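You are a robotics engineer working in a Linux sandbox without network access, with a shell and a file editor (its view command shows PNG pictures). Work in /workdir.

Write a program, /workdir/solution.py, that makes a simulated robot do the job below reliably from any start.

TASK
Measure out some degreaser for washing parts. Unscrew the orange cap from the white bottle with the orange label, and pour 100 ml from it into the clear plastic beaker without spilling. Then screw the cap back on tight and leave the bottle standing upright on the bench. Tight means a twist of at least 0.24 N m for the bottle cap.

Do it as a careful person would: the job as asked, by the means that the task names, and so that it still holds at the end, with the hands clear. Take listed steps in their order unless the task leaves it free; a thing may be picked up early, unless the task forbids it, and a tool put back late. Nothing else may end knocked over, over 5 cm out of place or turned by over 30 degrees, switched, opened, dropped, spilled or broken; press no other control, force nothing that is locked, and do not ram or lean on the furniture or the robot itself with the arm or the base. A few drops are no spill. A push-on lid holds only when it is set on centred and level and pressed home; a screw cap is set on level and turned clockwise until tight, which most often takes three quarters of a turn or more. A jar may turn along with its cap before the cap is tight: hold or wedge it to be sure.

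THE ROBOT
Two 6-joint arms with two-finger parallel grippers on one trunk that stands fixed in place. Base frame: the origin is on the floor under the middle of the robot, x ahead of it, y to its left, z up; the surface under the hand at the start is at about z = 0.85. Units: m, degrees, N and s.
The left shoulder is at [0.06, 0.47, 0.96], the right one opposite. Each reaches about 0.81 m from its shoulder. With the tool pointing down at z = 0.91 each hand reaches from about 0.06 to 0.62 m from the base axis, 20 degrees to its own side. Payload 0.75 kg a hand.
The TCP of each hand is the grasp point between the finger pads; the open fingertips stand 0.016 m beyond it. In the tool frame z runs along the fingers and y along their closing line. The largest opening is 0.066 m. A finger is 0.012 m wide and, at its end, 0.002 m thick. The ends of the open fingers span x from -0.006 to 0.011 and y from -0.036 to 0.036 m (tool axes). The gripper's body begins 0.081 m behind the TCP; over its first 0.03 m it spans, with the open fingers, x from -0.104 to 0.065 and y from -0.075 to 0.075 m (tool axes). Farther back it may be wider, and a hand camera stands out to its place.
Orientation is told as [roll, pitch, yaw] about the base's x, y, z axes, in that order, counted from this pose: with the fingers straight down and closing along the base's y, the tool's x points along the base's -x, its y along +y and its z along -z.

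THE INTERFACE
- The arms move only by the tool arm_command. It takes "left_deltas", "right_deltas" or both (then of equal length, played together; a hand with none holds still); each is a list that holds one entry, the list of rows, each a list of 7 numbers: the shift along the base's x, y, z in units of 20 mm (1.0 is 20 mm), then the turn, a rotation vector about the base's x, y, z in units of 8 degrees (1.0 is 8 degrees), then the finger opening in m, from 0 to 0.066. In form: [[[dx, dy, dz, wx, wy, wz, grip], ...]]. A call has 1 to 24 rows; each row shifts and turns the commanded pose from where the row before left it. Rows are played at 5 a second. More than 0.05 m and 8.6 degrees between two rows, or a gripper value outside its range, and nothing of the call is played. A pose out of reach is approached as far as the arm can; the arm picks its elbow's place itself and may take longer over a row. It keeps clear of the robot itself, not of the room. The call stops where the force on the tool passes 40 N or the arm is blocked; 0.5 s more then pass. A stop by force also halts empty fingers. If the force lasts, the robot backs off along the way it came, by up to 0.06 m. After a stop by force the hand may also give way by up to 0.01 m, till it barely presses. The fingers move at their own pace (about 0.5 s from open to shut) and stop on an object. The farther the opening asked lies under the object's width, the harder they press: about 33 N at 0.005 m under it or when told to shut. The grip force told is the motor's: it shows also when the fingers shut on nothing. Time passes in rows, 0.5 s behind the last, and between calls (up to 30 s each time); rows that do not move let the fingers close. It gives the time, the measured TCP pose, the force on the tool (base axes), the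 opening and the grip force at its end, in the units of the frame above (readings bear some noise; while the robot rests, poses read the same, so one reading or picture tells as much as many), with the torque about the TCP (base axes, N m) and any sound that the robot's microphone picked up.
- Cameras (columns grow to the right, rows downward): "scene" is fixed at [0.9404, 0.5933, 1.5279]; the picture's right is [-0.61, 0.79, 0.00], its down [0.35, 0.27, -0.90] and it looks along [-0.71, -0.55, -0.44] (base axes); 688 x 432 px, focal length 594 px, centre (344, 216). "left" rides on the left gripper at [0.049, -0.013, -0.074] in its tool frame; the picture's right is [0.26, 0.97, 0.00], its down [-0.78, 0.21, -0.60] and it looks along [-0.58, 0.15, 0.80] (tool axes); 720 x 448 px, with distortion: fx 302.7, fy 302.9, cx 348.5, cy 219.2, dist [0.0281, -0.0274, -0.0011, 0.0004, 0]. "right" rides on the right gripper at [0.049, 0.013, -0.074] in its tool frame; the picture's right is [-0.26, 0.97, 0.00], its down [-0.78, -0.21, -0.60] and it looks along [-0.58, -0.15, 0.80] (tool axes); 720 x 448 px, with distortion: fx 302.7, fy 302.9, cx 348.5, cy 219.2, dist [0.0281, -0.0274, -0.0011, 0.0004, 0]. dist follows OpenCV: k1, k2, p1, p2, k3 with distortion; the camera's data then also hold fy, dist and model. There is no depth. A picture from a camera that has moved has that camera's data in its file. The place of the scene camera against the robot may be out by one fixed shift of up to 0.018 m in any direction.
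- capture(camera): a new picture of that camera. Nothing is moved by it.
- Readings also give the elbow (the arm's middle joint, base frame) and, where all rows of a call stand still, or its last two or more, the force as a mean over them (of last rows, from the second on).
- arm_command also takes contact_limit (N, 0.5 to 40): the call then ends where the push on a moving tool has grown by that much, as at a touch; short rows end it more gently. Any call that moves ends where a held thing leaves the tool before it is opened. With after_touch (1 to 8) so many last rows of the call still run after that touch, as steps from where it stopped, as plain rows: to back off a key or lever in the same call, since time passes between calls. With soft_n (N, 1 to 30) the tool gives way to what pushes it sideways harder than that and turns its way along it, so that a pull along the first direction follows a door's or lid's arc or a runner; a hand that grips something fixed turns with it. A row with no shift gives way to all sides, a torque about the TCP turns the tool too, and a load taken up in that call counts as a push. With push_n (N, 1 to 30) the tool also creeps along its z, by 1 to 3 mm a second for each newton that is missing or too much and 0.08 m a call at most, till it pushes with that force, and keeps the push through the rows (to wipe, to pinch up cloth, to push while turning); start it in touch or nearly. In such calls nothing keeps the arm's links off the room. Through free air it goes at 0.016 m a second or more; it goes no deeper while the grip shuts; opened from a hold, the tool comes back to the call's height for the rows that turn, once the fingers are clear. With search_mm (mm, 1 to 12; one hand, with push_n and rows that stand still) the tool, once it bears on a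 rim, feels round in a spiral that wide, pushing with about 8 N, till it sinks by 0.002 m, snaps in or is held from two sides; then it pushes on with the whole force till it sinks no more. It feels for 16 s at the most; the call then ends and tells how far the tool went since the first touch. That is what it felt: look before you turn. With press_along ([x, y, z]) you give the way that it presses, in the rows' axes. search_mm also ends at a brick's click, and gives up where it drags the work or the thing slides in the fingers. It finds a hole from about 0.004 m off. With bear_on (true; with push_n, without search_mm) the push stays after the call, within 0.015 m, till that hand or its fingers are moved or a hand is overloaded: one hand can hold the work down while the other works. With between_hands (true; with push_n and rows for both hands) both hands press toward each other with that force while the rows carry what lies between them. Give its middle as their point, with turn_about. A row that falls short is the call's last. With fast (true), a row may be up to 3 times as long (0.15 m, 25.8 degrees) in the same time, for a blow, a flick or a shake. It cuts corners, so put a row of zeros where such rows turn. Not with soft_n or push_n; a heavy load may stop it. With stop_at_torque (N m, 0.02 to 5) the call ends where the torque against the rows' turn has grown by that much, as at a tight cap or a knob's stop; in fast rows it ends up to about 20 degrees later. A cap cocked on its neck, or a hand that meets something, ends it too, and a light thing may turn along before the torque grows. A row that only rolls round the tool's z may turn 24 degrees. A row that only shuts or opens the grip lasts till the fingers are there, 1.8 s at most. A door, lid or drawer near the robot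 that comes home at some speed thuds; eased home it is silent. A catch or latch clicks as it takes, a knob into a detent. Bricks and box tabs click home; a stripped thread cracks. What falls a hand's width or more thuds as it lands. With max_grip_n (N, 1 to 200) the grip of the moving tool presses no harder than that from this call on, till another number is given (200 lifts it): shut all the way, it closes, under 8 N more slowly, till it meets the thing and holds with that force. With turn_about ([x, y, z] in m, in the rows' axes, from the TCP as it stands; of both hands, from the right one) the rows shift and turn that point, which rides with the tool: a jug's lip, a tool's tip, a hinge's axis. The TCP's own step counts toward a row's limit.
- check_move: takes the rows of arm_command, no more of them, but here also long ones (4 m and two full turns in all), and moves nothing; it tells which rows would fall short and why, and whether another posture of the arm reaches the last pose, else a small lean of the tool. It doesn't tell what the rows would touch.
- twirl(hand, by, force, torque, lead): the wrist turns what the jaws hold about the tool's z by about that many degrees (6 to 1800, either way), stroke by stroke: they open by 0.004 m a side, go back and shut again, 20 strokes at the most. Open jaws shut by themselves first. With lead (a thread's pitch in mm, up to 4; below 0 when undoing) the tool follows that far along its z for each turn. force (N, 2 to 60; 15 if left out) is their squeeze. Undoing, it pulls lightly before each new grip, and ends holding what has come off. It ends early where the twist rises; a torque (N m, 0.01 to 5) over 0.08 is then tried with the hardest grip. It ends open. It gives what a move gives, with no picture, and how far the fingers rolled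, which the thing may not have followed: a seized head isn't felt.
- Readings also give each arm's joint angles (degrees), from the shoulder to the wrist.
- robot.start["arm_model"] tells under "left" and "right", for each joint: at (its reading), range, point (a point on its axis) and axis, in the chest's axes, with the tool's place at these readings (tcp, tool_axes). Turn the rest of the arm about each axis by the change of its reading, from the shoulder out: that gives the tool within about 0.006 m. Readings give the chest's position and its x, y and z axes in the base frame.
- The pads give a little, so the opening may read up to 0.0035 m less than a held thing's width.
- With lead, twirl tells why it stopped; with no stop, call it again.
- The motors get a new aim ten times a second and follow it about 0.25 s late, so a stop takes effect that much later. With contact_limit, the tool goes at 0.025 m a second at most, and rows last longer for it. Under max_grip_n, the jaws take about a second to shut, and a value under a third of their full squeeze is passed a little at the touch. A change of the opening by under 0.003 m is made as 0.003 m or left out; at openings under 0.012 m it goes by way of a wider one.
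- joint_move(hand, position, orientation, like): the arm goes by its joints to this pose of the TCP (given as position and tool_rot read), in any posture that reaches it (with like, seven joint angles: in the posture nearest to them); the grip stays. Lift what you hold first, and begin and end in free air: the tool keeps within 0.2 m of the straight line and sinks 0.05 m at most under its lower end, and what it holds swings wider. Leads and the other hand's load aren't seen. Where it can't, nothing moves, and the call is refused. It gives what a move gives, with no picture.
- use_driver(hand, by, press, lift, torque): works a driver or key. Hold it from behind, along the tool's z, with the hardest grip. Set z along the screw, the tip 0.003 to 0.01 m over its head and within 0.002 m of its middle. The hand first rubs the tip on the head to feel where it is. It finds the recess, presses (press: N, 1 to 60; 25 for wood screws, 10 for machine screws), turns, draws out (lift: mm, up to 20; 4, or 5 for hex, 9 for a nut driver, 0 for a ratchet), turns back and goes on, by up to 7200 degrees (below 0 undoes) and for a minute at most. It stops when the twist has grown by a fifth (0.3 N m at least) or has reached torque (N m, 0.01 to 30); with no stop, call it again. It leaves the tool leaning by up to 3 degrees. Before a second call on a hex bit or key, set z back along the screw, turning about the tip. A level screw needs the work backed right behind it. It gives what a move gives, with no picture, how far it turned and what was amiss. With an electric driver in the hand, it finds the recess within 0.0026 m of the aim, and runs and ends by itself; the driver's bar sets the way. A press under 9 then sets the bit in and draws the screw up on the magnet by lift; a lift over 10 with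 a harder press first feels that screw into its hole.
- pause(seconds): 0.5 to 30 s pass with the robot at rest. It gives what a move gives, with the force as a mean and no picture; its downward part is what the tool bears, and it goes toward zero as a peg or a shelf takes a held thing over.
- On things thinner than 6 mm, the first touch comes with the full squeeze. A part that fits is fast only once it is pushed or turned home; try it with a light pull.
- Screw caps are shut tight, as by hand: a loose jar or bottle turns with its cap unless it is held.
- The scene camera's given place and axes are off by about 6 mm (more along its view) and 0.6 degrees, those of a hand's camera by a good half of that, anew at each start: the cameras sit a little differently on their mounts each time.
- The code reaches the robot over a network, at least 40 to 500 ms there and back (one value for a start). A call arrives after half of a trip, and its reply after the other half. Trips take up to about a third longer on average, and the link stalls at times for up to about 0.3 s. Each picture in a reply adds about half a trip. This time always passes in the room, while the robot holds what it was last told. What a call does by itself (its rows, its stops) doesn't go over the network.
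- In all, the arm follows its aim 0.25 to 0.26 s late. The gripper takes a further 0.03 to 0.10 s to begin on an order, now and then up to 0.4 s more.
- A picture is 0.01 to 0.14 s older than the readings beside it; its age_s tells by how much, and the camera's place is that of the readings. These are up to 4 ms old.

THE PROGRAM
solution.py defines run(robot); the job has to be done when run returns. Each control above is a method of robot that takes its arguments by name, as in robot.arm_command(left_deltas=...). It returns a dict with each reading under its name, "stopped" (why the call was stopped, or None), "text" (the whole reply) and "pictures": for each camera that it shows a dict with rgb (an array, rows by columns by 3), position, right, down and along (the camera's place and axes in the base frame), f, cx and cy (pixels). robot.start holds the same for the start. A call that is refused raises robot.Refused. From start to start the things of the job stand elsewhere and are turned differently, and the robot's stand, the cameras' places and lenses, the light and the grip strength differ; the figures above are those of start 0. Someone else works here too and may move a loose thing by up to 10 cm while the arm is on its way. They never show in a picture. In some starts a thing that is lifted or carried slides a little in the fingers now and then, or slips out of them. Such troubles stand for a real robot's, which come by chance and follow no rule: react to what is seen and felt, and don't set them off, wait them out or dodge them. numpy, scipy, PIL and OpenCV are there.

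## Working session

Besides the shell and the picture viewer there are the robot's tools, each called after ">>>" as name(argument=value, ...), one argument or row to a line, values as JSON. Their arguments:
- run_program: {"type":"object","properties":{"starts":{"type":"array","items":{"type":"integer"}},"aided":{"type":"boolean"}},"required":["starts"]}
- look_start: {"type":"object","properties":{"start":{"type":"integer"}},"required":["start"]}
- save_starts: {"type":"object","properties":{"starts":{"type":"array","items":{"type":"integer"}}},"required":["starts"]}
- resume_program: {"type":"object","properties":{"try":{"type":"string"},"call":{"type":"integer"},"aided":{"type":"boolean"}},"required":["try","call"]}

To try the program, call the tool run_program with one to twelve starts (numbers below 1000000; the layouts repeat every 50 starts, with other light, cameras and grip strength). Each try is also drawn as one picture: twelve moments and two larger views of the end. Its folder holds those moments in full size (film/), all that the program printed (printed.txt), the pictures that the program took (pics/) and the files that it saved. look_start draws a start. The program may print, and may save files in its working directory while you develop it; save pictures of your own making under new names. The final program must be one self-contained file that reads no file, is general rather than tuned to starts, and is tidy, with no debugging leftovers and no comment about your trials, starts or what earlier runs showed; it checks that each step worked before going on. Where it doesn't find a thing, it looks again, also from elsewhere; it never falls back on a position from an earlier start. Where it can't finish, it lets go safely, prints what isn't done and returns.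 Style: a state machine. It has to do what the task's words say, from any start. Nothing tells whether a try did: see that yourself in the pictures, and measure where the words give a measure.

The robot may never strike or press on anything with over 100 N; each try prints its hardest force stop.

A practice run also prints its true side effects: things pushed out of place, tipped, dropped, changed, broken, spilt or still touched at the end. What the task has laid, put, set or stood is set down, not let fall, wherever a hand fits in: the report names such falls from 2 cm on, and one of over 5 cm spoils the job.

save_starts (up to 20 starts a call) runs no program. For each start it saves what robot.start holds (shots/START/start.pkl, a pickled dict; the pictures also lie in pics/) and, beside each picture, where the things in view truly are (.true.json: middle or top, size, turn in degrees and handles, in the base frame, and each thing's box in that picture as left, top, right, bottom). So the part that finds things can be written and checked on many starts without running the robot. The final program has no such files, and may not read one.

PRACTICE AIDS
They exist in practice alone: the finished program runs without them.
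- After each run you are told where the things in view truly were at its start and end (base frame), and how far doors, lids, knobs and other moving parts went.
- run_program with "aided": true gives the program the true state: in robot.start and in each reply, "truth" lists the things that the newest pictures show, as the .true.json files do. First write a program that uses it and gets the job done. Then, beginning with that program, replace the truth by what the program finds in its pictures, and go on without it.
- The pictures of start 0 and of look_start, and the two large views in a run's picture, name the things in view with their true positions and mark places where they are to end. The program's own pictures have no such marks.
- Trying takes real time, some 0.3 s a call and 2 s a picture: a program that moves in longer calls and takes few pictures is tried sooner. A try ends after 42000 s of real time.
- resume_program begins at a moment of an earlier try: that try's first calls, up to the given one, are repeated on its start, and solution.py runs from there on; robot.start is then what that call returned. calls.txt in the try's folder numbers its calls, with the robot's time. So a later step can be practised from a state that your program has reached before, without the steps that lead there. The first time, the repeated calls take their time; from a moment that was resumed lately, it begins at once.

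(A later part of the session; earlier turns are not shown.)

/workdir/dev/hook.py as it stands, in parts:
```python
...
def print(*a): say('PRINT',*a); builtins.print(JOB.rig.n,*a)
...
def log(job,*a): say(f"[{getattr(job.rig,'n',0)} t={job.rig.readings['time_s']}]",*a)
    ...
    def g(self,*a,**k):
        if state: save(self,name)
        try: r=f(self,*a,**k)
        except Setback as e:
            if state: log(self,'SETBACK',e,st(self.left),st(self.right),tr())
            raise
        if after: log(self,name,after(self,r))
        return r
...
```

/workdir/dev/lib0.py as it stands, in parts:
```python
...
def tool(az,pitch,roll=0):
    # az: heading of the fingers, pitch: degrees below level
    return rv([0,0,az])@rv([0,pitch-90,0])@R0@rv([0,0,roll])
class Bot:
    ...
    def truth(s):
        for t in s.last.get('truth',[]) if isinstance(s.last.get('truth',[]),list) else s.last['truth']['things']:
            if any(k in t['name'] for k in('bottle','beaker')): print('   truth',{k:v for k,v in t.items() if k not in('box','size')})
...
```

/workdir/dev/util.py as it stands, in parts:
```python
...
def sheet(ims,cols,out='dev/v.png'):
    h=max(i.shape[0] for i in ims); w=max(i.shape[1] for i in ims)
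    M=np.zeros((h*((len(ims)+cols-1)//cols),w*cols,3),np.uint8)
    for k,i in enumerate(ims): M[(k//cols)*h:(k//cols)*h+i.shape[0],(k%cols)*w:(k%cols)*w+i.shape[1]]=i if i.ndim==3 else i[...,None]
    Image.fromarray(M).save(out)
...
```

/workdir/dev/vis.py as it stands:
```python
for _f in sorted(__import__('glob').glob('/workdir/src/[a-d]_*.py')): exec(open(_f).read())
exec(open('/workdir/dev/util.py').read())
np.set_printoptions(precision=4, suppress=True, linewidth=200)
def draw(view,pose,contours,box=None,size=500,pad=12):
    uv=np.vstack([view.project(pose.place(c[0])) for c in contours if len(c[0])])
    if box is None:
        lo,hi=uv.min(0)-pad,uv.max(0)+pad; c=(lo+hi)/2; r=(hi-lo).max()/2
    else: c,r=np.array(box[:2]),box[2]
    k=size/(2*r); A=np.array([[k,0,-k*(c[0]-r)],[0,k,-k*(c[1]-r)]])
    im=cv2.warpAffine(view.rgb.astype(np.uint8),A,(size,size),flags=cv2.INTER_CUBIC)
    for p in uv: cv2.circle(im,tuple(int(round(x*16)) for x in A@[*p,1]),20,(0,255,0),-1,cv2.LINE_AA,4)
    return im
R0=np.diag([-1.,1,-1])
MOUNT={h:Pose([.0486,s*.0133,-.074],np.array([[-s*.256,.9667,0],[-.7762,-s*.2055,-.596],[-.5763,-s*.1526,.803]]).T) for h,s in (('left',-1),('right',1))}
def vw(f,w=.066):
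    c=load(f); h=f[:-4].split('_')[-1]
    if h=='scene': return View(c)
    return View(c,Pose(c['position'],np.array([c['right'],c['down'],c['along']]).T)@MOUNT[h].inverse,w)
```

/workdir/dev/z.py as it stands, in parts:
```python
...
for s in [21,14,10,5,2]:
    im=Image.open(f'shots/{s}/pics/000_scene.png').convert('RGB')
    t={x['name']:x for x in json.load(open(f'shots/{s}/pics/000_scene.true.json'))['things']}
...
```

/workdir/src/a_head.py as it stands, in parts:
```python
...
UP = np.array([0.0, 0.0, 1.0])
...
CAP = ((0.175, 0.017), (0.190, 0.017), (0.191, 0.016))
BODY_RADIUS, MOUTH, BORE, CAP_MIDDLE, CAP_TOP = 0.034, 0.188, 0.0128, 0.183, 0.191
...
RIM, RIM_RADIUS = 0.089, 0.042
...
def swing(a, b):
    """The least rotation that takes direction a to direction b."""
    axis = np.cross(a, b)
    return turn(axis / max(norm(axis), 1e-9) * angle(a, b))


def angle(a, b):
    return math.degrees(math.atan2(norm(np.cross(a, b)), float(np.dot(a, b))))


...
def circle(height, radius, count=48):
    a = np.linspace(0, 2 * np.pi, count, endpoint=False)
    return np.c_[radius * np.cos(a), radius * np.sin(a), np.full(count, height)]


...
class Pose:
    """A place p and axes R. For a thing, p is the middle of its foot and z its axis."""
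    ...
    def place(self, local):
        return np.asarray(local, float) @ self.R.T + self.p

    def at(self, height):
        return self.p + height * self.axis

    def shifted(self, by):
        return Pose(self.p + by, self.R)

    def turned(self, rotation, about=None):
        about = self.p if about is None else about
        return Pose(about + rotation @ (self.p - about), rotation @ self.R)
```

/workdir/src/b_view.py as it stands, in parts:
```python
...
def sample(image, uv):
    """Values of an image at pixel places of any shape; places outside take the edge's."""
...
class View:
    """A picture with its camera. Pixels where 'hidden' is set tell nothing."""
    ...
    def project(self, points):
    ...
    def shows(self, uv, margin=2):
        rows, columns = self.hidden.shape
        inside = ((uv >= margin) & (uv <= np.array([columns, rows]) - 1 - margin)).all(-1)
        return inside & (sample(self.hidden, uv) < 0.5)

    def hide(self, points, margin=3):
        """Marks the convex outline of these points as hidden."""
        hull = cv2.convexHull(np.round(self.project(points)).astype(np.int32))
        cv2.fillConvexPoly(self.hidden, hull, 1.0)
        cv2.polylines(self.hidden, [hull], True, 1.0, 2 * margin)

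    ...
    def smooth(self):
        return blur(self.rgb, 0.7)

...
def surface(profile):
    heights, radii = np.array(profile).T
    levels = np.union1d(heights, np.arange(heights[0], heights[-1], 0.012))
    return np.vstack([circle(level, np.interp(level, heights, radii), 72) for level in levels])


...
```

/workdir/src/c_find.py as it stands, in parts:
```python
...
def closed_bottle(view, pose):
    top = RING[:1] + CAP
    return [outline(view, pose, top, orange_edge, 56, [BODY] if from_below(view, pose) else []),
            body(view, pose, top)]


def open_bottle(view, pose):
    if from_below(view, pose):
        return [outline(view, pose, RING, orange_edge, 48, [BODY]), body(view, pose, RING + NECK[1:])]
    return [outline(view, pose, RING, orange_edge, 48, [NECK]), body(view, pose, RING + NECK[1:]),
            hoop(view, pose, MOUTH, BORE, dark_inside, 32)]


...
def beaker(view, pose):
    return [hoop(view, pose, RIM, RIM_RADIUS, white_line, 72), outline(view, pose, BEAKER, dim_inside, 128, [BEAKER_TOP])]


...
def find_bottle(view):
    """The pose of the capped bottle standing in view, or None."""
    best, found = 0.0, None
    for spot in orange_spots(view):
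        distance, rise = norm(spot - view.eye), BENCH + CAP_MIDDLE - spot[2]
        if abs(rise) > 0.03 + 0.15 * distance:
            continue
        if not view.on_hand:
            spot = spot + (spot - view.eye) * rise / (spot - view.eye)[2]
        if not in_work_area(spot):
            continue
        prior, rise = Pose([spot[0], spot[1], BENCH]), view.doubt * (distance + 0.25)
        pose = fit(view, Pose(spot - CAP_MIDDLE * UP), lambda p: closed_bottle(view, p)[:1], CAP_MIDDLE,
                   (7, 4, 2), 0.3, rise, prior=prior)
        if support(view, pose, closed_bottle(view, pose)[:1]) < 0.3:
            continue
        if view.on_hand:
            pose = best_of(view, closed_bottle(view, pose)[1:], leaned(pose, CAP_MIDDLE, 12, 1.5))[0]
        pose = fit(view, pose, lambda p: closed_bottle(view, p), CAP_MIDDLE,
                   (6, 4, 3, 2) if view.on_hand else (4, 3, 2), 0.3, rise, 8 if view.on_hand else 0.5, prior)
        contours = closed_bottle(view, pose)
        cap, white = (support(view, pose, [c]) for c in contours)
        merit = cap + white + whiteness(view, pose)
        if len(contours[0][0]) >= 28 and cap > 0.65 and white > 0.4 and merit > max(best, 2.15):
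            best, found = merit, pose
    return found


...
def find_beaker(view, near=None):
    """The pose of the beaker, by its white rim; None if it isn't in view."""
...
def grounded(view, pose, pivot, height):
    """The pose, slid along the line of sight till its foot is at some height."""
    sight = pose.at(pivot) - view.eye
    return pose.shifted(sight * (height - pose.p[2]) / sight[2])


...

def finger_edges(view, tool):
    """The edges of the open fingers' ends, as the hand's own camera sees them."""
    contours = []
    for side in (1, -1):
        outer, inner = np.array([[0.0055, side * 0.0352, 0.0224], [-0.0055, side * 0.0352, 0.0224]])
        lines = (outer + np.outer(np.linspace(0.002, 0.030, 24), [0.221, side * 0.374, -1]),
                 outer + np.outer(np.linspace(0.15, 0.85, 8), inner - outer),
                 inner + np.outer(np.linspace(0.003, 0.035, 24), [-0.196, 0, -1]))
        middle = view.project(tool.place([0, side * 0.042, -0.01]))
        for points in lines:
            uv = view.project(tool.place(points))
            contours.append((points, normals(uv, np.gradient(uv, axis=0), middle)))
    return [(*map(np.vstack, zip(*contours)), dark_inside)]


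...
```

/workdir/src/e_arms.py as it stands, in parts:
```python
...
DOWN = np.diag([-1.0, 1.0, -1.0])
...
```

```bash
cd /workdir; cut -c1-330 runs/041_start2/log.txt | sed 's/ ker=.*//; s/ q=\[[^]]*\]//g' | grep -v sight_cap | sed -n 8,75p
```

```text
== 13 t=20.0 straddle
[14 t=20.0] check_beaker [ 0.4588 -0.0657  0.954 ] to_room=[ 0.0135 -0.0029  0.    ] bench=0.8650
[16 t=23.4] hover err=0.4 cap=[0.3963 0.0665 1.0404] ax=[ 0.0045 -0.0013] tle=[0.408, 0.056, 0.944]/0/-26 cap=[0.408, 0.056, 1.033]/0/-26
[20 t=29.2] hover err=3.6 cap=[0.3989 0.0652 1.0385] ax=[-0.0222 -0.0106] tle=[0.408, 0.056, 0.944]/0/-26 cap=[0.408, 0.056, 1.033]/0/-26
[24 t=34.2] hover err=1.1 cap=[0.3979 0.0653 1.0381] ax=[-0.0256 -0.0124] tle=[0.408, 0.056, 0.944]/0/-26 cap=[0.408, 0.056, 1.033]/0/-26
== 24 t=34.2 grasp
[32 t=45.0] fit_hold True held=[-2.3991  0.2488  2.1859] ax=[ 0.0009 -0.0065]
== 32 t=45.0 bring
[33 t=45.0] check_beaker [ 0.4601 -0.0668  0.9504] to_room=[ 0.0097 -0.0036  0.    ] bench=0.8614
[37 t=52.2] lift right p=[0.3984 0.0651 0.9645] aim-p=[ 0. -1. 45.] w=0.063
[39 t=53.5] check_hold held=[-2.3991  0.2488  2.1859] ax=[ 0.0009 -0.0065] ratio=0.03 loose=False right p=[0.3985 0.0651 0.9651] aim-p=[ 0. -1. 44.] w=0.063 tle=[0.408, 0.056, 0.955]/3/-25 cap=[0.41, 0.06, 1.045]/3/-25
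PRINT the bottle has slid in the fingers
[44 t=60.2] fit_hold False held=[-2.3991  0.2488  2.1859] ax=[ 0.0009 -0.0065]
[44 t=60.2] check_hold held=[-2.3991  0.2488  2.1859] ax=[ 0.0009 -0.0065] ratio=1.74 loose=True right p=[0.3715 0.1495 0.9869] aim-p=[ 2. -2. -6.] w=0.0634 tle=[0.386, 0.138, 0.946]/7/-5 cap=[0.38, 0.148, 1.035]/7/-5
   land from right p=[0.3715 0.1495 0.9869] aim-p=[ 2. -2. -6.] w=0.0634  to right p=[0.3709 0.1499 0.987 ] aim-p=[  3.  -3. -18.] w=0.06
[48 t=64.8] check_hold held=[-2.3991  0.2488  2.1859] ax=[ 0.0009 -0.0065] ratio=0.04 loose=True right p=[0.371  0.1499 0.987 ] aim-p=[  3.  -3. -18.] w=0.0634 tle=[0.386, 0.139, 0.946]/7/-5 cap=[0.38, 0.148, 1.035]/7/-5
[48 t=64.8] set_down [0.3765 0.159  0.8899] [-0.0231 -0.0231  0.9995] tle=[0.386, 0.139, 0.946]/7/-5 cap=[0.38, 0.148, 1.035]/7/-5
== 48 t=64.8 regrip
== 54 t=75.0 straddle
[55 t=75.0] check_beaker [ 0.4564 -0.056   0.9529] to_room=[ 0.0151 -0.0131 -0.    ] bench=0.8639
[63 t=84.5] SETBACK the right hand does not see the bottle left p=[0.3128 0.275  1.2197] aim-p=[-2. -0.  5.] w=0.066 right p=[0.3263 0.0887 1.0605] aim-p=[ 1. -1. 11.] w=0.066 tle=[0.386, 0.135, 0.944]/0/0 cap=[0.386, 0.135, 1.033]/0/0 ke
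PRINT straddle: the right hand does not see the bottle
== 63 t=84.5 take_stock
== 64 t=87.0 survey
[65 t=87.0] survey [0.3733 0.1548 0.85  ] [ 0.4569 -0.0557  0.9536] tle=[0.386, 0.135, 0.944]/0/0 cap=[0.386, 0.135, 1.033]/0/0
== 65 t=87.0 approach
[70 t=93.7] hover err=17.3 cap=[0.369  0.1395 1.0399] ax=[0. 0.] tle=[0.386, 0.135, 0.944]/0/0 cap=[0.386, 0.135, 1.033]/0/0
[71 t=93.7] check_beaker [ 0.4529 -0.0712  0.953 ] to_room=[0.0187 0.0021 0.    ] bench=0.8641
[75 t=100.1] hover err=7.1 cap=[0.3723 0.1456 1.0378] ax=[0.0021 0.0166] tle=[0.386, 0.135, 0.944]/0/0 cap=[0.386, 0.135, 1.033]/0/0
== 75 t=100.1 straddle
[76 t=100.1] check_beaker [ 0.4559 -0.065   0.9536] to_room=[ 0.0161 -0.0038  0.    ] bench=0.8646
[79 t=104.3] hover err=0.7 cap=[0.3722 0.1449 1.0375] ax=[-0.0019  0.0119] tle=[0.386, 0.135, 0.944]/0/0 cap=[0.386, 0.135, 1.033]/0/0
[83 t=110.1] hover err=2.9 cap=[0.3744 0.1438 1.0359] ax=[-0.0266 -0.0045] tle=[0.386, 0.135, 0.944]/0/0 cap=[0.386, 0.135, 1.033]/0/0
[88 t=115.9] hover err=1.2 cap=[0.3733 0.1437 1.0357] ax=[-0.0174  0.0014] tle=[0.386, 0.135, 0.944]/0/0 cap=[0.386, 0.135, 1.033]/0/0
== 88 t=115.9 grasp
[93 t=123.6] fit_hold True held=[-2.0326  0.3665  1.6015] ax=[-0.0084 -0.0038]
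== 93 t=123.6 bring
[94 t=123.6] check_beaker [ 0.4567 -0.0669  0.9516] to_room=[ 0.0139 -0.003   0.    ] bench=0.8626
== 94 t=123.6 centre
== 98 t=131.1 unscrew
[130 t=169.5] take_cap left p=[0.3867 0.1394 1.0443] aim-p=[-3.  2. 20.] w=0.032 gf=32.9 tle=[0.385, 0.135, 0.944]/0/0 cap=[0.385, 0.135, 1.034]/0/0
[135 t=178.6] sight_mouth cap [-0.2415 -0.1955  3.8654] [ 0.0014 -0.0003] mouth in cap [  0.9472   0.1071 161.5313] [ 0.0227 -0.0019] tle=[0.385, 0.135, 0.944]/0/0 cap=[0.384, 0.135, 1.061]/2/-31
[136 t=180.8] pull_cap True left p=[0.3843 0.1419 1.1162] aim-p=[ 0. -1.  7.] w=0.032
== 136 t=180.8 carry
[138 t=182.9] check_beaker [ 0.4567 -0.0669  0.9516] to_room=[ 0.0139 -0.003   0.    ] bench=0.8626
[143 t=190.0] lift right p=[0.3723 0.1432 0.966 ] aim-p=[-1.  0. 56.] w=0.0627
[145 t=191.3] check_hold held=[-2.0326  0.3665  1.6015] ax=[-0.0084 -0.0038] ratio=0.04 loose=False right p=[0.3723 0.1435 0.967 ] aim-p=[-1. -0. 55.] w=0.0627 tle=[0.383, 0.135, 0.959]/2/0 cap=[0.305, 0.449, 1.155]/11/-62
[149 t=197.8] check_hold held=[-2.0326  0.3665  1.6015] ax=[-0.0084 -0.0038] ratio=0.04 loose=False right p=[0.3585 0.1179 1.1072] aim-p=[-4. -9. 44.] w=0.0627 tle=[0.368, 0.111, 1.099]/2/1 cap=[0.304, 0.449, 1.155]/11/-62
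== 151 t=203.4 take_aim
PRINT the bottle has slid in the fingers
[160 t=217.5] fit_hold False held=[-2.0326  0.3665  1.6015] ax=[-0.0084 -0.0038]
[160 t=217.5] check_hold held=[-2.0326  0.3665  1.6015] ax=[-0.0084 -0.0038] ratio=0.94 loose=True right p=[ 0.4444 -0.1561  1.0456] aim-p=[-2. -4. 25.] w=0.0604 tle=[0.439, -0.175, 1.034]/58/-34 cap=[0.298, 0.09, 1.065]/38/64
[160 t=217.5] take_aim way=-7 rim=[ 0.4567 -0.0669  0.9428] dry=0 tle=[0.439, -0.175, 1.034]/58/-34 cap=[0.298, 0.09, 1.065]/38/64
== 160 t=217.5 put_back
== 166 t=229.8 bring
[167 t=229.8] check_beaker [ 0.4566 -0.0669  0.9516] to_room=[ 0.0139 -0.003   0.    ] bench=0.8626
[169 t=232.3] check_hold held=[-2.0326  0.3665  1.6015] ax=[-0.0084 -0.0038] ratio=0.19 loose=True right p=[ 0.4534 -0.0768  1.0929] aim-p=[-2. -1. 17.] w=0.0601 tle=[0.45, -0.084, 1.071]/8/-57 cap=[0.305, 0.449, 1.156]/11/-65
[172 t=238.2] check_hold held=[-2.0326  0.3665  1.6015] ax=[-0.0084 -0.0038] ratio=0.17 loose=True right p=[0.371  0.1436 1.0636] aim-p=[ 0. -1. 24.] w=0.0601 tle=[0.376, 0.129, 1.047]/9/4 cap=[0.305, 0.449, 1.155]/11/-65
   land from right p=[0.3731 0.1432 0.9928] aim-p=[ 1. -3. 17.] w=0.0601  to right p=[0.3746 0.1411 0.9643] aim-p=[-0. -1.  3.] w=0.0601 
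[183 t=252.6] check_hold held=[-2.0326  0.3665  1.6015] ax=[-0.0084 -0.0038] ratio=0.14 loose=True right p=[0.3747 0.1412 0.9643] aim-p=[-0. -1.  3.] w=0.0601 tle=[0.382, 0.126, 0.947]/10/3 cap=[0.304, 0.45, 1.156]/11/-65
[183 t=252.6] set_down [0.3797 0.1464 0.8666] [-0.025  -0.0087  0.9997] tle=[0.382, 0.126, 0.947]/10/3 cap=[0.304, 0.45, 1.156]/11/-65
== 183 t=252.6 regrip
== 190 t=265.5 straddle
[197 t=273.0] SETBACK the right hand does not see the bottle left p=[0.3017 0.4498 1.166 ] aim-p=[-2.  0.  4.] w=0.0317 right p=[0.3282 0.079  1.045 ] aim-p=[ 1.  0. 20.] w=0.066 tle=[0.343, 0.076, 1.025]/1/-5 cap=[0.304, 0.45, 1.156]/11/
PRINT straddle: the right hand does not see the bottle
== 197 t=273.0 take_stock
== 197 t=273.0 straddle
[199 t=275.5] SETBACK the right hand does not see the bottle left p=[0.3017 0.4498 1.166 ] aim-p=[-2.  0.  4.] w=0.0317 right p=[0.3287 0.0793 1.0453] aim-p=[ 1. -0. 20.] w=0.066 tle=[0.343, 0.076, 1.025]/1/-5 cap=[0.304, 0.45, 1.156]/11/
```

```bash
cd /workdir; cat > /tmp/m.py <<'E'
import glob
for _f in sorted(glob.glob('/workdir/src/*.py')): exec(open(_f).read())
exec(open('/workdir/dev/vis.py').read().split('\n',1)[1])
def fake(tool,w,side='left'):
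    c=tool@MOUNT[side]
    return View(dict(rgb=np.full((448,720,3),120),position=c.p,right=c.R[:,0],down=c.R[:,1],along=c.R[:,2],f=302.7,fy=302.9,cx=348.5,cy=219.2,dist=[0.0281,-0.0274,-0.0011,0.0004,0]),tool,w)
def rp(r,s): return Pose(r[s+'_position'],Rotation.from_euler('xyz',r[s+'_tool_rot'],degrees=True).as_matrix()@DOWN)
ims=[]
for run,n in(('041_start5',125),('041_start3',125)):
    d=eval(open(f'runs/{run}/state_{n}.txt').read()); j=d['job']; r=d['readings']
    L,R=rp(r,'left'),rp(r,'right'); v=fake(L,.032); v.hide((L@j['cap']).place(surface(CAP)),2)
    read=R@j['held']; level=swing(UP,j['beaker'].axis); g=read.turned(level,j['rim']).shifted(j['beaker'].at(RIM)-j['rim'])
    print(run,'beaker',j['beaker'].p,j['beaker'].axis,'rim',j['rim'],'mouth read',read.at(MOUTH),'guess',g.at(MOUTH),v.project(g.at(MOUTH)),v.shows(v.project(g.at(MOUTH)),15), 'view-axis angle',angle(v.eye-g.at(MOUTH),g.axis))
    im=(v.rgb*(1-.7*v.hidden[...,None])).astype(np.uint8).copy()
    for cs,p in((open_bottle(v,g),g),(beaker(v,j['beaker']),j['beaker'])):
        for c in cs:
            for u in v.project(p.place(c[0])): cv2.circle(im,tuple(int(x) for x in u),1,(255,255,0))
    ims.append(im)
d=eval(open('runs/041_start13/state_11.txt').read()); L=rp(d['readings'],'left'); v=fake(L,.066); g=Pose([.549,.072,.85])
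im=(v.rgb*(1-.7*v.hidden[...,None])).astype(np.uint8).copy()
for c in closed_bottle(v,g):
    for u in v.project(g.place(c[0])): cv2.circle(im,tuple(int(x) for x in u),1,(255,255,0))
ims.append(im); print(d['job']['to_room'],d['job']['bottle'].p)
sheet(ims,3)
E
python /tmp/m.py
```

```text
041_start5 beaker [0.3575 0.0192 0.8422] [ 0.0044 -0.0246  0.9997] rim [0.3753 0.0125 0.9382] mouth read [ 0.3802 -0.0025  1.0839] guess [ 0.3635 -0.0016  1.0766] [606.1298 149.8258] True view-axis angle 22.500746235953205
041_start3 beaker [ 0.5328 -0.2632  0.8489] [0.0114 0.0098 0.9999] rim [ 0.528  -0.2643  0.9402] mouth read [ 0.5264 -0.2751  1.0645] guess [ 0.5338 -0.2719  1.0622] [609.6749 148.4026] True view-axis angle 36.75393799369544
[ 0.0337 -0.0175  0.    ] [0.5258 0.0874 0.8566]
```

View /workdir/dev/v.png

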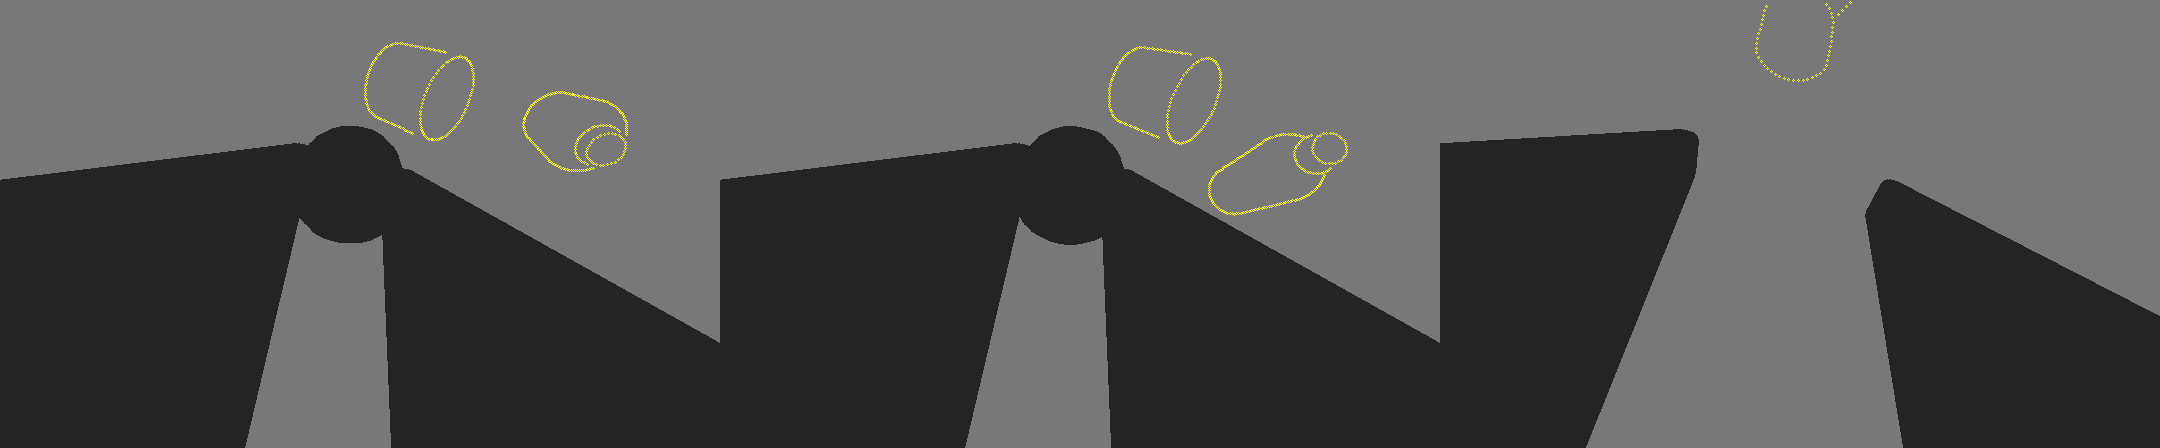

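```bash
cd /workdir; cat > /tmp/l.py <<'E'
import re,glob
for d in sorted(glob.glob('runs/041_*')):
    L=open(d+'/log.txt').read().split('\n'); print(d)
    for i,l in enumerate(L):
        if '] hover' in l and '== ' in L[i+1] and 'grasp' in L[i+1]: print('   grasp floor %.4f'%(float(re.search(r'cap=\[ ?\S+ +\S+ +(\S+?) ?\]',l).group(1))-.183))
        if 'land from right' in l:
            pre=[x for x in L[max(i-3,0):i] if 'check_hold' in x]
            g=lambda x:re.search(r'tle=(\S+ \S+ \S+)',x).group(1)
            z=re.findall(r'p=\[ ?\S+ +\S+ +([\d.]+) *\] aim-p=\[ *\S+ +\S+ +(\S+?) *\]',l)
            print('   land',z,g(pre[-1]) if pre else '', '->',g(L[i+1]), re.search(r'w=\S+',L[i+1]).group(0))
E
python /tmp/l.py
```

```text
runs/041_start10
   grasp floor 0.8523
   land [('0.9759', '16.'), ('0.9519', '4.')] [0.387, 0.148, 0.969]/3/85 -> [0.386, 0.149, 0.945]/2/85 w=0.0628
   land [('0.9918', '12.'), ('0.9644', '3.')] [0.389, 0.149, 1.044]/3/85 -> [0.385, 0.148, 0.944]/1/85 w=0.062
   grasp floor 0.8517
runs/041_start11
   grasp floor 0.8480
   land [('0.9673', '47.'), ('0.9473', '7.')] [0.401, 0.127, 0.966]/2/-22 -> [0.399, 0.124, 0.946]/5/-23 w=0.063
   land [('1.0041', '13.'), ('0.9638', '-0.')] [0.401, 0.177, 1.058]/0/-21 -> [0.403, 0.175, 0.944]/1/-22 w=0.063
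runs/041_start12
   grasp floor 0.8505
   land [('0.9723', '15.'), ('0.9502', '7.')] [0.365, 0.127, 0.967]/3/34 -> [0.366, 0.127, 0.945]/2/34 w=0.0626
   land [('0.9662', '51.'), ('0.9494', '2.')] [0.368, 0.128, 0.961]/2/33 -> [0.367, 0.128, 0.945]/1/34 w=0.0626
   grasp floor 0.8492
   land [('0.994', '13.'), ('0.9582', '1.')] [0.378, 0.131, 1.049]/2/38 -> [0.374, 0.134, 0.945]/4/39 w=0.0632
runs/041_start13
   grasp floor 0.8571
   land [('0.9828', '41.'), ('0.9624', '1.')] [0.365, 0.162, 0.972]/2/-65 -> [0.363, 0.157, 0.946]/7/-65 w=0.0619Traceback (most recent call last):
  File "/tmp/l.py", line 10, in <module>
    print('   land',z,g(pre[-1]) if pre else '', '->',g(L[i+1]), re.search(r'w=\S+',L[i+1]).group(0))
                                                      ~^^^^^^^^
  File "/tmp/l.py", line 8, in <lambda>
    g=lambda x:re.search(r'tle=(\S+ \S+ \S+)',x).group(1)
               ^^^^^^^^^^^^^^^^^^^^^^^^^^^^^^^^^^^^^^^
AttributeError: 'NoneType' object has no attribute 'group'
```

```bash
cd /workdir; sed -i "s/g=lambda x:.*/g=lambda x:(re.search(r'tle=(\\\\S+ \\\\S+ \\\\S+)',x) or [0,'?'])[1]/; s/re.search(r'w=\\\\S+',L\[i+1\]).group(0)/(re.search(r'w=\\\\S+',L[i+1]) or ['?'])[0]/" /tmp/l.py; python /tmp/l.py | tail -n +17; cat dev/mock.py
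```

```text
   grasp floor 0.8571
   land [('0.9828', '41.'), ('0.9624', '1.')] [0.365, 0.162, 0.972]/2/-65 -> [0.363, 0.157, 0.946]/7/-65 w=0.0619
   land [('1.0054', '6.'), ('0.9763', '-7.')] [0.342, 0.163, 1.06]/8/-54 -> ? ?
runs/041_start16
   grasp floor 0.8568
   land [('0.9741', '17.'), ('0.9561', '5.')] [0.396, 0.14, 0.963]/1/123 -> [0.396, 0.142, 0.945]/1/123 w=0.0629
   land [('0.9965', '11.'), ('0.9655', '-0.')] [0.393, 0.138, 1.053]/8/126 -> [0.389, 0.135, 0.947]/9/127 w=0.0601
runs/041_start17
   grasp floor 0.8567
   land [('0.9772', '15.'), ('0.9527', '3.')] [0.374, 0.144, 0.969]/1/-63 -> [0.375, 0.144, 0.944]/1/-63 w=0.0627
   grasp floor 0.8553
   land [('0.9949', '7.'), ('0.9625', '-3.')] [0.375, 0.144, 1.051]/3/-63 -> [0.375, 0.143, 0.946]/4/-63 w=0.0622
runs/041_start19
   grasp floor 0.8519
   land [('0.9724', '50.'), ('0.954', '2.')] [0.368, 0.163, 0.964]/2/-25 -> [0.368, 0.159, 0.946]/5/-26 w=0.0628
   land [('0.9938', '13.'), ('0.9521', '6.')] [0.37, 0.167, 1.056]/1/-25 -> [0.371, 0.162, 0.944]/0/-26 w=0.0625
runs/041_start2
   grasp floor 0.8551
   land [('0.9869', '-6.'), ('0.987', '-18.')] [0.386, 0.138, 0.946]/7/-5 -> [0.386, 0.139, 0.946]/7/-5 w=0.0634
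   grasp floor 0.8527
   land [('0.9928', '17.'), ('0.9643', '3.')] [0.376, 0.129, 1.047]/9/4 -> [0.382, 0.126, 0.947]/10/3 w=0.0601
runs/041_start28
   grasp floor 0.8611
   land [('0.9844', '52.'), ('0.9621', '2.')] [0.365, 0.159, 0.968]/3/-79 -> [0.365, 0.156, 0.946]/6/-80 w=0.0634
   land [('1.0018', '12.'), ('0.9635', '2.')] [0.362, 0.167, 1.059]/2/-78 -> [0.367, 0.16, 0.945]/3/-80 w=0.0633
runs/041_start3
   grasp floor 0.8481
   land [('0.9727', '14.'), ('0.948', '3.')] [0.382, 0.152, 0.97]/3/-51 -> [0.38, 0.152, 0.945]/3/-51 w=0.0631
   land [('0.9883', '14.'), ('0.9473', '1.')] [0.385, 0.154, 1.063]/0/-52 -> [0.381, 0.153, 0.944]/1/-52 w=0.0631
   land [('0.987', '11.'), ('0.9472', '-3.')] [0.384, 0.155, 1.057]/0/-52 -> [0.384, 0.153, 0.944]/1/-52 w=0.063
runs/041_start5
   grasp floor 0.8481
   land [('0.9647', '1.'), ('0.946', '-10.')] [0.381, 0.167, 0.963]/1/21 -> [0.379, 0.168, 0.944]/1/21 w=0.0629
   land [('0.9907', '-5.'), ('0.9465', '-15.')] [0.381, 0.167, 1.054]/0/20 -> [0.377, 0.169, 0.945]/2/21 w=0.0629
   land [('0.9685', '-2.'), ('0.9465', '-16.')] [0.377, 0.17, 0.966]/1/21 -> [0.377, 0.171, 0.945]/2/21 w=0.0629
   land [('0.9666', '1.'), ('0.9462', '-15.')] [0.379, 0.172, 0.965]/0/21 -> [0.378, 0.173, 0.945]/1/21 w=0.0627
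   land [('0.9595', '7.'), ('0.9592', '-4.')] [0.379, 0.174, 0.957]/1/21 -> [0.379, 0.174, 0.956]/0/21 w=0.0627
runs/041_start8
   grasp floor 0.8554
   land [('0.9779', '15.'), ('0.9523', '5.')] [0.39, 0.146, 0.971]/3/-107 -> [0.39, 0.145, 0.945]/3/-107 w=0.0622
   land [('0.9923', '11.'), ('0.9571', '-2.')] [0.386, 0.148, 1.059]/4/-103 -> [0.387, 0.141, 0.945]/4/-104 w=0.061
"""crude kinematic mock: python dev/mock.py  (tests state logic only)"""
import glob,sys,random
SRC=open(sys.argv[1]).read() if len(sys.argv)>1 else ''.join(open(f).read() for f in sorted(glob.glob('/workdir/src/*.py')))
exec(SRC)
exec(open('/workdir/dev/util.py').read())
class Robot:
    class Refused(Exception): pass
    def __init__(s,b,k,faults,fill=85.,seed=0):
        s.rng=random.Random(seed); s.f=faults; s.t=0; s.n=0
        s.aim={'left':Pose([.3,.47,1.16],DOWN),'right':Pose([.28,-.215,1.15],DOWN)}; s.pose=dict(s.aim); s.w={'left':.066,'right':.066}; s.open=dict(s.w)
        s.b=Pose([*b[:2],BENCH]); s.k=Pose([*k[:2],BENCH]); s.inR=s.inL=None; s.on=True; s.thread=270.; s.cap=s.b; s.V=0; s.onset=fill; s.tw=0; s.q6=0; s.up=True
        s.start=s.read()
    def read(s,stopped=None):
        r={'time_s':s.t,'stopped':stopped,'text':''}
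        for h,p in s.pose.items():
            q=joints_for(h,p); q=np.zeros(7) if q is None else q
            if h=='right' and s.up: q[5]=100
            r.update({h+'_position':p.p.tolist(),h+'_tool_rot':told(p.R),h+'_gripper_width':s.w[h],h+'_grip_force':0 if s.open[h] else 33,h+'_joint angles':q.tolist(),h+'_ft_torque':(-s.tw*p.axis).tolist(),h+'_ft_force':[0,0,0]})
        return r
    def tick(s,dt):
        s.t+=dt; over=angle(s.b.axis,UP)-s.onset-s.V/17
        if over>0 and not s.on: s.V+=min(dt*.5*(17*over)**1.5/56,17*over)
    def step(s,h,aim):
        old=s.pose[h]; s.aim[h]=aim; p=aim.shifted(-.015*UP if (s.inR if h=='right' else 0) else 0)
        if h=='right' and s.inR:
            p=p.shifted(max(BENCH-(p@s.inR).p[2],0)*UP) if angle((p@s.inR).axis,UP)<20 else p; s.b=p@s.inR
        if h=='left' and s.inL:
            d=turn_of(p.R@old.R.T)@p.axis; c=p@s.inL
            if not s.on and norm((c.at(.18)-s.b.at(.18))[:2])<.006 and c.p[2]<s.b.p[2]+.004: s.on,s.thread=True,0
            if s.on and not s.inR: p=p.shifted(max(BENCH-c.p[2],0)*UP); s.b=p@s.inL
            elif s.on:
                s.thread=max(s.thread+d,0); s.tw=.05+min(max(s.thread-262,0)*.02,.55)*(d>=0); s.thread=min(s.thread,290)
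                if s.thread<30 and c.p[2]>s.b.p[2]+.01: s.on=False
                else: p=p.shifted((s.b.p[2]-c.p[2])*UP) if s.thread>=30 or c.p[2]<s.b.p[2] else p
            else: p=p.shifted(max(BENCH-c.at(.175)[2],0)*UP)
            s.cap=p@s.inL
        if s.on and not(s.inL): s.cap=s.b
        s.pose[h]=p
    def fault(s,name): return s.rng.random()<s.f.get(name,0)
    def arm_command(s,left_deltas=None,right_deltas=None,stop_at_torque=None):
        h,rows=('left',left_deltas[0]) if left_deltas else('right',right_deltas[0]); assert 1<=len(rows)<=24; tw=s.tw
        if s.fault('stop'): s.aim[h]=s.pose[h]; return s.read('force')
        for r in rows:
            r=np.array(r); spin=r[3:6]*8; pure=norm(np.cross(spin,s.aim[h].axis))<.5
            assert norm(r[:3])*.02<=.0501 and norm(spin)<=(24 if pure else 8.6),r
            s.step(h,s.aim[h].turned(turn(spin)).shifted(r[:3]*.02)); s.tick(.2)
            if r[6]!=s.open[h]:
                s.open[h]=s.w[h]=r[6]; p=s.pose[h]
                if h=='right':
                    s.inR=None
                    if not r[6] and norm(p.p-s.b.at(.1))<.025: s.inR=p.inverse@s.b; s.w[h]=.063
                else:
                    s.inL=None; s.tw=0
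                    if not r[6] and norm(p.p-s.cap.at(.188))<.012: s.inL=p.inverse@s.cap; s.w[h]=.032
            if stop_at_torque and s.tw>tw+stop_at_torque: s.aim[h]=s.pose[h]; return s.read('torque')
        if s.inR and s.b.p[2]>BENCH+.005 and angle(s.b.axis,UP)<10:
            if s.fault('slide'): s.inR=s.inR.shifted(-.012*s.inR.axis)
            if s.b.p[2]<BENCH+.04 and s.fault('drop'): s.inR=None; s.w['right']=0; s.b=Pose([*s.b.p[:2],BENCH]); s.cap=s.b if s.on else s.cap
        if s.inL and not s.on and s.fault('capdrop'): s.inL=None; s.w['left']=0; s.cap=Pose([.4,.3,BENCH-.175])
        if s.fault('move') and not s.V: s.k=s.k.shifted(.06*heading(s.rng.uniform(-170,-10)))
        s.tick(.7); return s.read()
    def pause(s,seconds): s.tick(seconds+.2); return s.read()
    def joint_move(s,hand,position,orientation,like):
        if s.fault('refuse'): raise s.Refused('no way')
        s.step(hand,Pose(position,Rotation.from_euler('xyz',orientation,degrees=True).as_matrix()@DOWN)); s.tick(3); s.up=s.up and hand!='right'; return s.read()
    def capture(s,camera):
        s.tick(.8); r=s.read(); p=s.pose.get(camera); eye=[.94,.59,1.53] if p is None else p.place(CAMERA)
        A=np.eye(3) if p is None else (p.R@np.array([[.256,.9667,0],[-.7762,.2055,-.596],[-.5763,.1526,.803]]).T).T
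        r['pictures']={camera:dict(rgb=np.zeros((448,720,3),np.uint8),position=np.array(eye),right=A[0],down=A[1],along=A[2],f=302.,cx=348,cy=219)}; return r
def blind(): return W.fault('blind')
def find_bottle(v): return W.b if W.on and not blind() else None
def find_beaker(v,near=None): return None if blind() else W.k
def track_beaker(v,g): return None if blind() else W.k
def refind(v,g,model,pivot,slide=0,lean=0):
    if model is loose_cap: return W.cap,[.8]
    n=2 if model is closed_bottle or from_below(v,W.b) else 3
    return (W.k if model is beaker else W.b),[0 if blind() else .9]*n
def camera_error(v,t): return np.zeros(3),.9
def label_of(v,pose): return W.inR.p.copy() if W.inR else np.zeros(3)
def label_moved(a,b): return norm(a-b)>.006
def wall_tint(v,p): return 0.
def volume_of(t):
    v=W.V+W.rng.gauss(0,5 if angle(W.b.axis,UP)-W.onset-W.V/17>0 else 1); return v if W.V>25 and not blind() else 0.
out=[]
def print(*a): out.append(' '.join(map(str,a)))
import builtins
for name,f in (('none',{}),('slide',{'slide':.08}),('drop',{'drop':.05}),('capdrop',{'capdrop':.02}),('move',{'move':.01}),('blind',{'blind':.02}),('stop',{'stop':.01}),('refuse',{'refuse':.3}),('fetch',{})):
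    res=[]
    for seed in range(int(sys.argv[2]) if len(sys.argv)>2 else 4):
        t=truth(seed+3); b=np.array(t['degreaser bottle']['centre']); b=b if name!='fetch' else np.array([.6,.14,0])
        W=Robot(b,t['wash beaker']['centre'],f,76+3*(seed%5),seed); out.clear(); run(W)
        res.append(f"V={W.V:.0f} th={W.thread*W.on:.0f} t={W.t:.0f} n={len(out)-1}"+('' if out[-1].startswith('Done') else ' FAIL '+' | '.join(x[:60] for x in out[-3:])))
    builtins.print(name,*res,sep='; ')
```

```bash
cd /workdir; for d in runs/039_* runs/041_*; do echo "$d: $(grep -h '\] sight_mouth ' $d/log.txt | sed 's/.*sight_mouth cap //; s/ mouth in.*//' | sed -n '1p;$p' | tr '\n' ' ')"; done; grep -h -A12 "== .* seat" runs/041_start3/log.txt | cut -c1-300 | head -8
```

```text
runs/039_start1: [-0.9791 -0.2198  2.3868] [-0.0006  0.0036] [-1.1061 -0.6047  2.6904] [-0.0006  0.0036] 
runs/039_start2: [-0.8079 -0.423   2.7812] [-0.0004 -0.0023] [-0.8079 -0.423   2.7812] [-0.0004 -0.0023] 
runs/039_start3: [0.346  0.1189 3.0381] [ 0.0012 -0.002 ] [0.346  0.1189 3.0381] [ 0.0012 -0.002 ] 
runs/039_start5: 
runs/039_start6: [-1.2187 -0.4461  4.3994] [ 0.0043 -0.0007] [-1.4957 -0.3867  4.1837] [ 0.0043 -0.0007] 
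runs/039_start7: [-0.4661 -0.1216  1.9687] [0.0028 0.0009] [-0.4661 -0.1216  1.9687] [0.0028 0.0009] 
runs/039_start8: [-0.7044  0.4467  3.0346] [ 0.004  -0.0015] [-0.7044  0.4467  3.0346] [ 0.004  -0.0015] 
runs/039_start9: [-1.0428 -0.148   1.8416] [ 0.0016 -0.0045] [-1.0428 -0.148   1.8416] [ 0.0016 -0.0045] 
runs/041_start10: [ 1.0107 -0.3651  0.4416] [ 0.0013 -0.0029] [ 0.6514 -0.4296  3.3605] [ 0.0013 -0.0029] 
runs/041_start11: [-0.5559 -0.0785  1.9506] [0.0012 0.0008] [-0.7081 -0.08    3.1137] [0.0012 0.0008] 
runs/041_start12: [0.1235 0.2475 3.8098] [ 0.0011 -0.0034] [-0.7635 -0.1563 11.8802] [ 0.0011 -0.0034] 
runs/041_start13: [-1.0931 -0.7294  2.3745] [ 0.0038 -0.0009] [-1.0931 -0.7294  2.3745] [ 0.0038 -0.0009] 
runs/041_start16: [-0.1777 -0.2527 -0.0976] [-0.0077 -0.0002] [-0.3527 -0.1681  2.9814] [-0.0077 -0.0002] 
runs/041_start17: [-1.0372  0.3353  4.8459] [0.0072 0.0014] [-1.8625  0.0938  4.9739] [0.0072 0.0014] 
runs/041_start19: [-0.7395 -0.2715  2.6671] [0.0043 0.0037] [-0.7539 -0.0724  2.8556] [0.0043 0.0037] 
runs/041_start2: [-0.2415 -0.1955  3.8654] [ 0.0014 -0.0003] [-0.2415 -0.1955  3.8654] [ 0.0014 -0.0003] 
runs/041_start28: [-1.0473  0.0689  3.6424] [-0.0039 -0.0017] [-1.2396  0.3297  3.621 ] [-0.0039 -0.0017] 
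runs/041_start3: [-0.4017  0.4279  3.475 ] [-0.0043 -0.0012] [-0.9507  0.2791  3.316 ] [-0.0043 -0.0012] 
runs/041_start5: [-0.1029 -0.2047  3.9131] [ 0.0022 -0.001 ] [-0.6123  0.1377  4.0903] [ 0.0022 -0.001 ] 
runs/041_start8: [0.2159 0.0181 2.6258] [-0.0009 -0.0031] [-0.5482 -0.0131  3.1509] [-0.0009 -0.0031] 
== 273 t=358.7 seat
[279 t=365.3] sight_mouth cap [-0.9507  0.2791  3.316 ] [-0.0043 -0.0012] mouth in cap [  0.697    1.1862 159.3585] [ 0.0031 -0.0042] tle=[0.385, 0.154, 0.944]/1/-52 cap=[0.383, 0.152, 1.064]/0/-80 ker=[0.523, -0.265, 0.895]/0/-128
[287 t=380.0] hook gap=1.2 left p=[0.3864 0.1547 1.0448] aim-p=[-6. -4.  7.] w=0.0323 q=[44.5, 19.0, 0.0, 67.1, -1.0, 93.8, 166.2]
== 289 t=381.2 retake
[293 t=385.6] SETBACK the left hand does not see the cap left p=[0.3816 0.1505 1.0442] aim-p=[-1. -0.  8.] w=0.066 q=[45.3, 19.0, 0.0, 67.3, -1.1, 93.7, 164.9] right p=[0.3883 0.153  0.9461] aim-p=[ 1. -0. -2.] w=0.063 q=[65.4, 48.2, 0.0, 77.4, 18.1, -38.5, -14.0] tle=[0.384, 0.154, 0.944]/0/-52 cap
PRINT retake: the left hand does not see the cap
== 293 t=385.6 take_stock
== 295 t=390.0 put_back
```

```bash
cd /workdir; cp -r src dev/src_ctx5; python - <<'E'
import re
s=open('src/c_find.py').read()
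a=s.index('def label_of'); b=s.index('def finger_edges')
s=s[:a]+'''def edge_gap(view, foot):
    """How far a bottle stands from the bench's front edge, where the warm cork ends; None if that isn't in view."""
    gaps, sides = np.arange(0.0, 0.40, 0.002), np.arange(-0.3, 0.3, 0.004)[:, None]
    warmth = np.log((view.smooth[..., 0] + 30) / (view.smooth[..., 2] + 30))
    best, found = 0.15, None
    for skew in np.arange(-0.12, 0.121, 0.02):
        flat = np.stack(np.broadcast_arrays(skew * sides - gaps, sides, 0.0), -1)
        uv = view.project(Pose(foot.p, swing(UP, foot.axis)).place(flat))
        values, shown = sample(warmth, uv), view.shows(uv)
        counted = shown[:, :-6] & shown[:, 6:]
        step = ((values[:, :-6] - values[:, 6:]) * counted).sum(0) / np.maximum(counted.sum(0), 60)
        step = gaussian_filter1d(step, 1.5)
        if step.max() > best:
            best, found = step.max(), float(gaps[step.argmax() + 3])
    return found


'''+s[b:]
open('src/c_find.py','w').write(s)
E
cat > /tmp/e.py <<'E'
exec(open('/workdir/dev/vis.py').read().replace('xx','xx'))
src=open('/workdir/src/c_find.py').read(); a=src.index('def edge_gap'); b=src.index('def finger_edges')
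exec(src[a:b].replace('return found','return found,best'))
for s in range(30):
    v=vw(f'shots/{s}/pics/000_scene.png'); T=truth(s); bx=T['degreaser bottle']['centre']
    b,k=find_bottle(v),find_beaker(v); out=[]
    if b:
        h=(b.p[2]+k.p[2])/2 if k else .85
        b=grounded(v,b,CAP_MIDDLE,h); g,q=edge_gap(v,b); out.append(f'scene edge {bx[0]-g:.3f} q={q:.2f}' if g else 'none')
    for c in('left','right'):
        v=vw(f'shots/{s}/pics/000_{c}.png'); g,q=edge_gap(v,Pose([.45,.3 if c=='left' else -.2,.85])); out.append(f'{c} {.45-g:.3f} q={q:.2f}' if g is not None else c+' none')
    print(s,*out,sep='  ')
E
python /tmp/e.py
```

```text
0  scene edge 0.294 q=0.45  left 0.274 q=0.45  right 0.314 q=0.54
1  scene edge 0.241 q=0.47  left 0.244 q=0.52  right none
2  scene edge 0.292 q=0.43  left 0.286 q=0.53  right 0.298 q=0.52
3  left 0.346 q=0.37  right 0.334 q=0.45
4  scene edge 0.243 q=0.32  left 0.228 q=0.45  right none
5  scene edge 0.294 q=0.37  left 0.286 q=0.51  right 0.306 q=0.25
6  scene edge 0.239 q=0.42  left 0.230 q=0.51  right 0.248 q=0.45
7  scene edge 0.344 q=0.31  left 0.330 q=0.37  right 0.346 q=0.39
8  scene edge 0.239 q=0.50  left none  right 0.256 q=0.50
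9  scene edge 0.337 q=0.25  left 0.314 q=0.38  right 0.342 q=0.48
10  scene edge 0.291 q=0.46  left 0.282 q=0.47  right 0.278 q=0.52
11  scene edge 0.293 q=0.46  left 0.284 q=0.52  right 0.286 q=0.51
12  scene edge 0.239 q=0.44  left 0.238 q=0.51  right 0.238 q=0.50
13  scene edge 0.341 q=0.43  left 0.314 q=0.39  right 0.354 q=0.40
14  scene edge 0.295 q=0.45  left 0.308 q=0.52  right 0.296 q=0.52
15  scene edge 0.292 q=0.45  left 0.296 q=0.47  right 0.274 q=0.52
16  scene edge 0.291 q=0.47  left 0.272 q=0.46  right 0.278 q=0.51
17  scene edge 0.290 q=0.24  left 0.318 q=0.45  right 0.292 q=0.48
18  scene edge 0.240 q=0.36  left 0.266 q=0.17  right 0.248 q=0.47
19  scene edge 0.210 q=0.28  left none  right none
20  scene edge 0.217 q=0.20  left none  right 0.248 q=0.52
21  scene edge 0.288 q=0.43  left 0.290 q=0.47  right 0.304 q=0.47
22  scene edge 0.390 q=0.37  left 0.406 q=0.28  right 0.376 q=0.37
23  scene edge 0.242 q=0.28  left 0.232 q=0.50  right 0.232 q=0.46
24  scene edge 0.289 q=0.26  left 0.288 q=0.47  right 0.286 q=0.53
25  scene edge 0.340 q=0.43  left 0.336 q=0.42  right 0.354 q=0.41
26  scene edge 0.340 q=0.30  left 0.318 q=0.38  right 0.340 q=0.41
27  scene edge 0.291 q=0.38  left 0.282 q=0.50  right 0.304 q=0.34
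28  scene edge 0.339 q=0.35  left 0.332 q=0.38  right 0.324 q=0.47
29  scene edge 0.346 q=0.37  left 0.342 q=0.41  right 0.332 q=0.46
```

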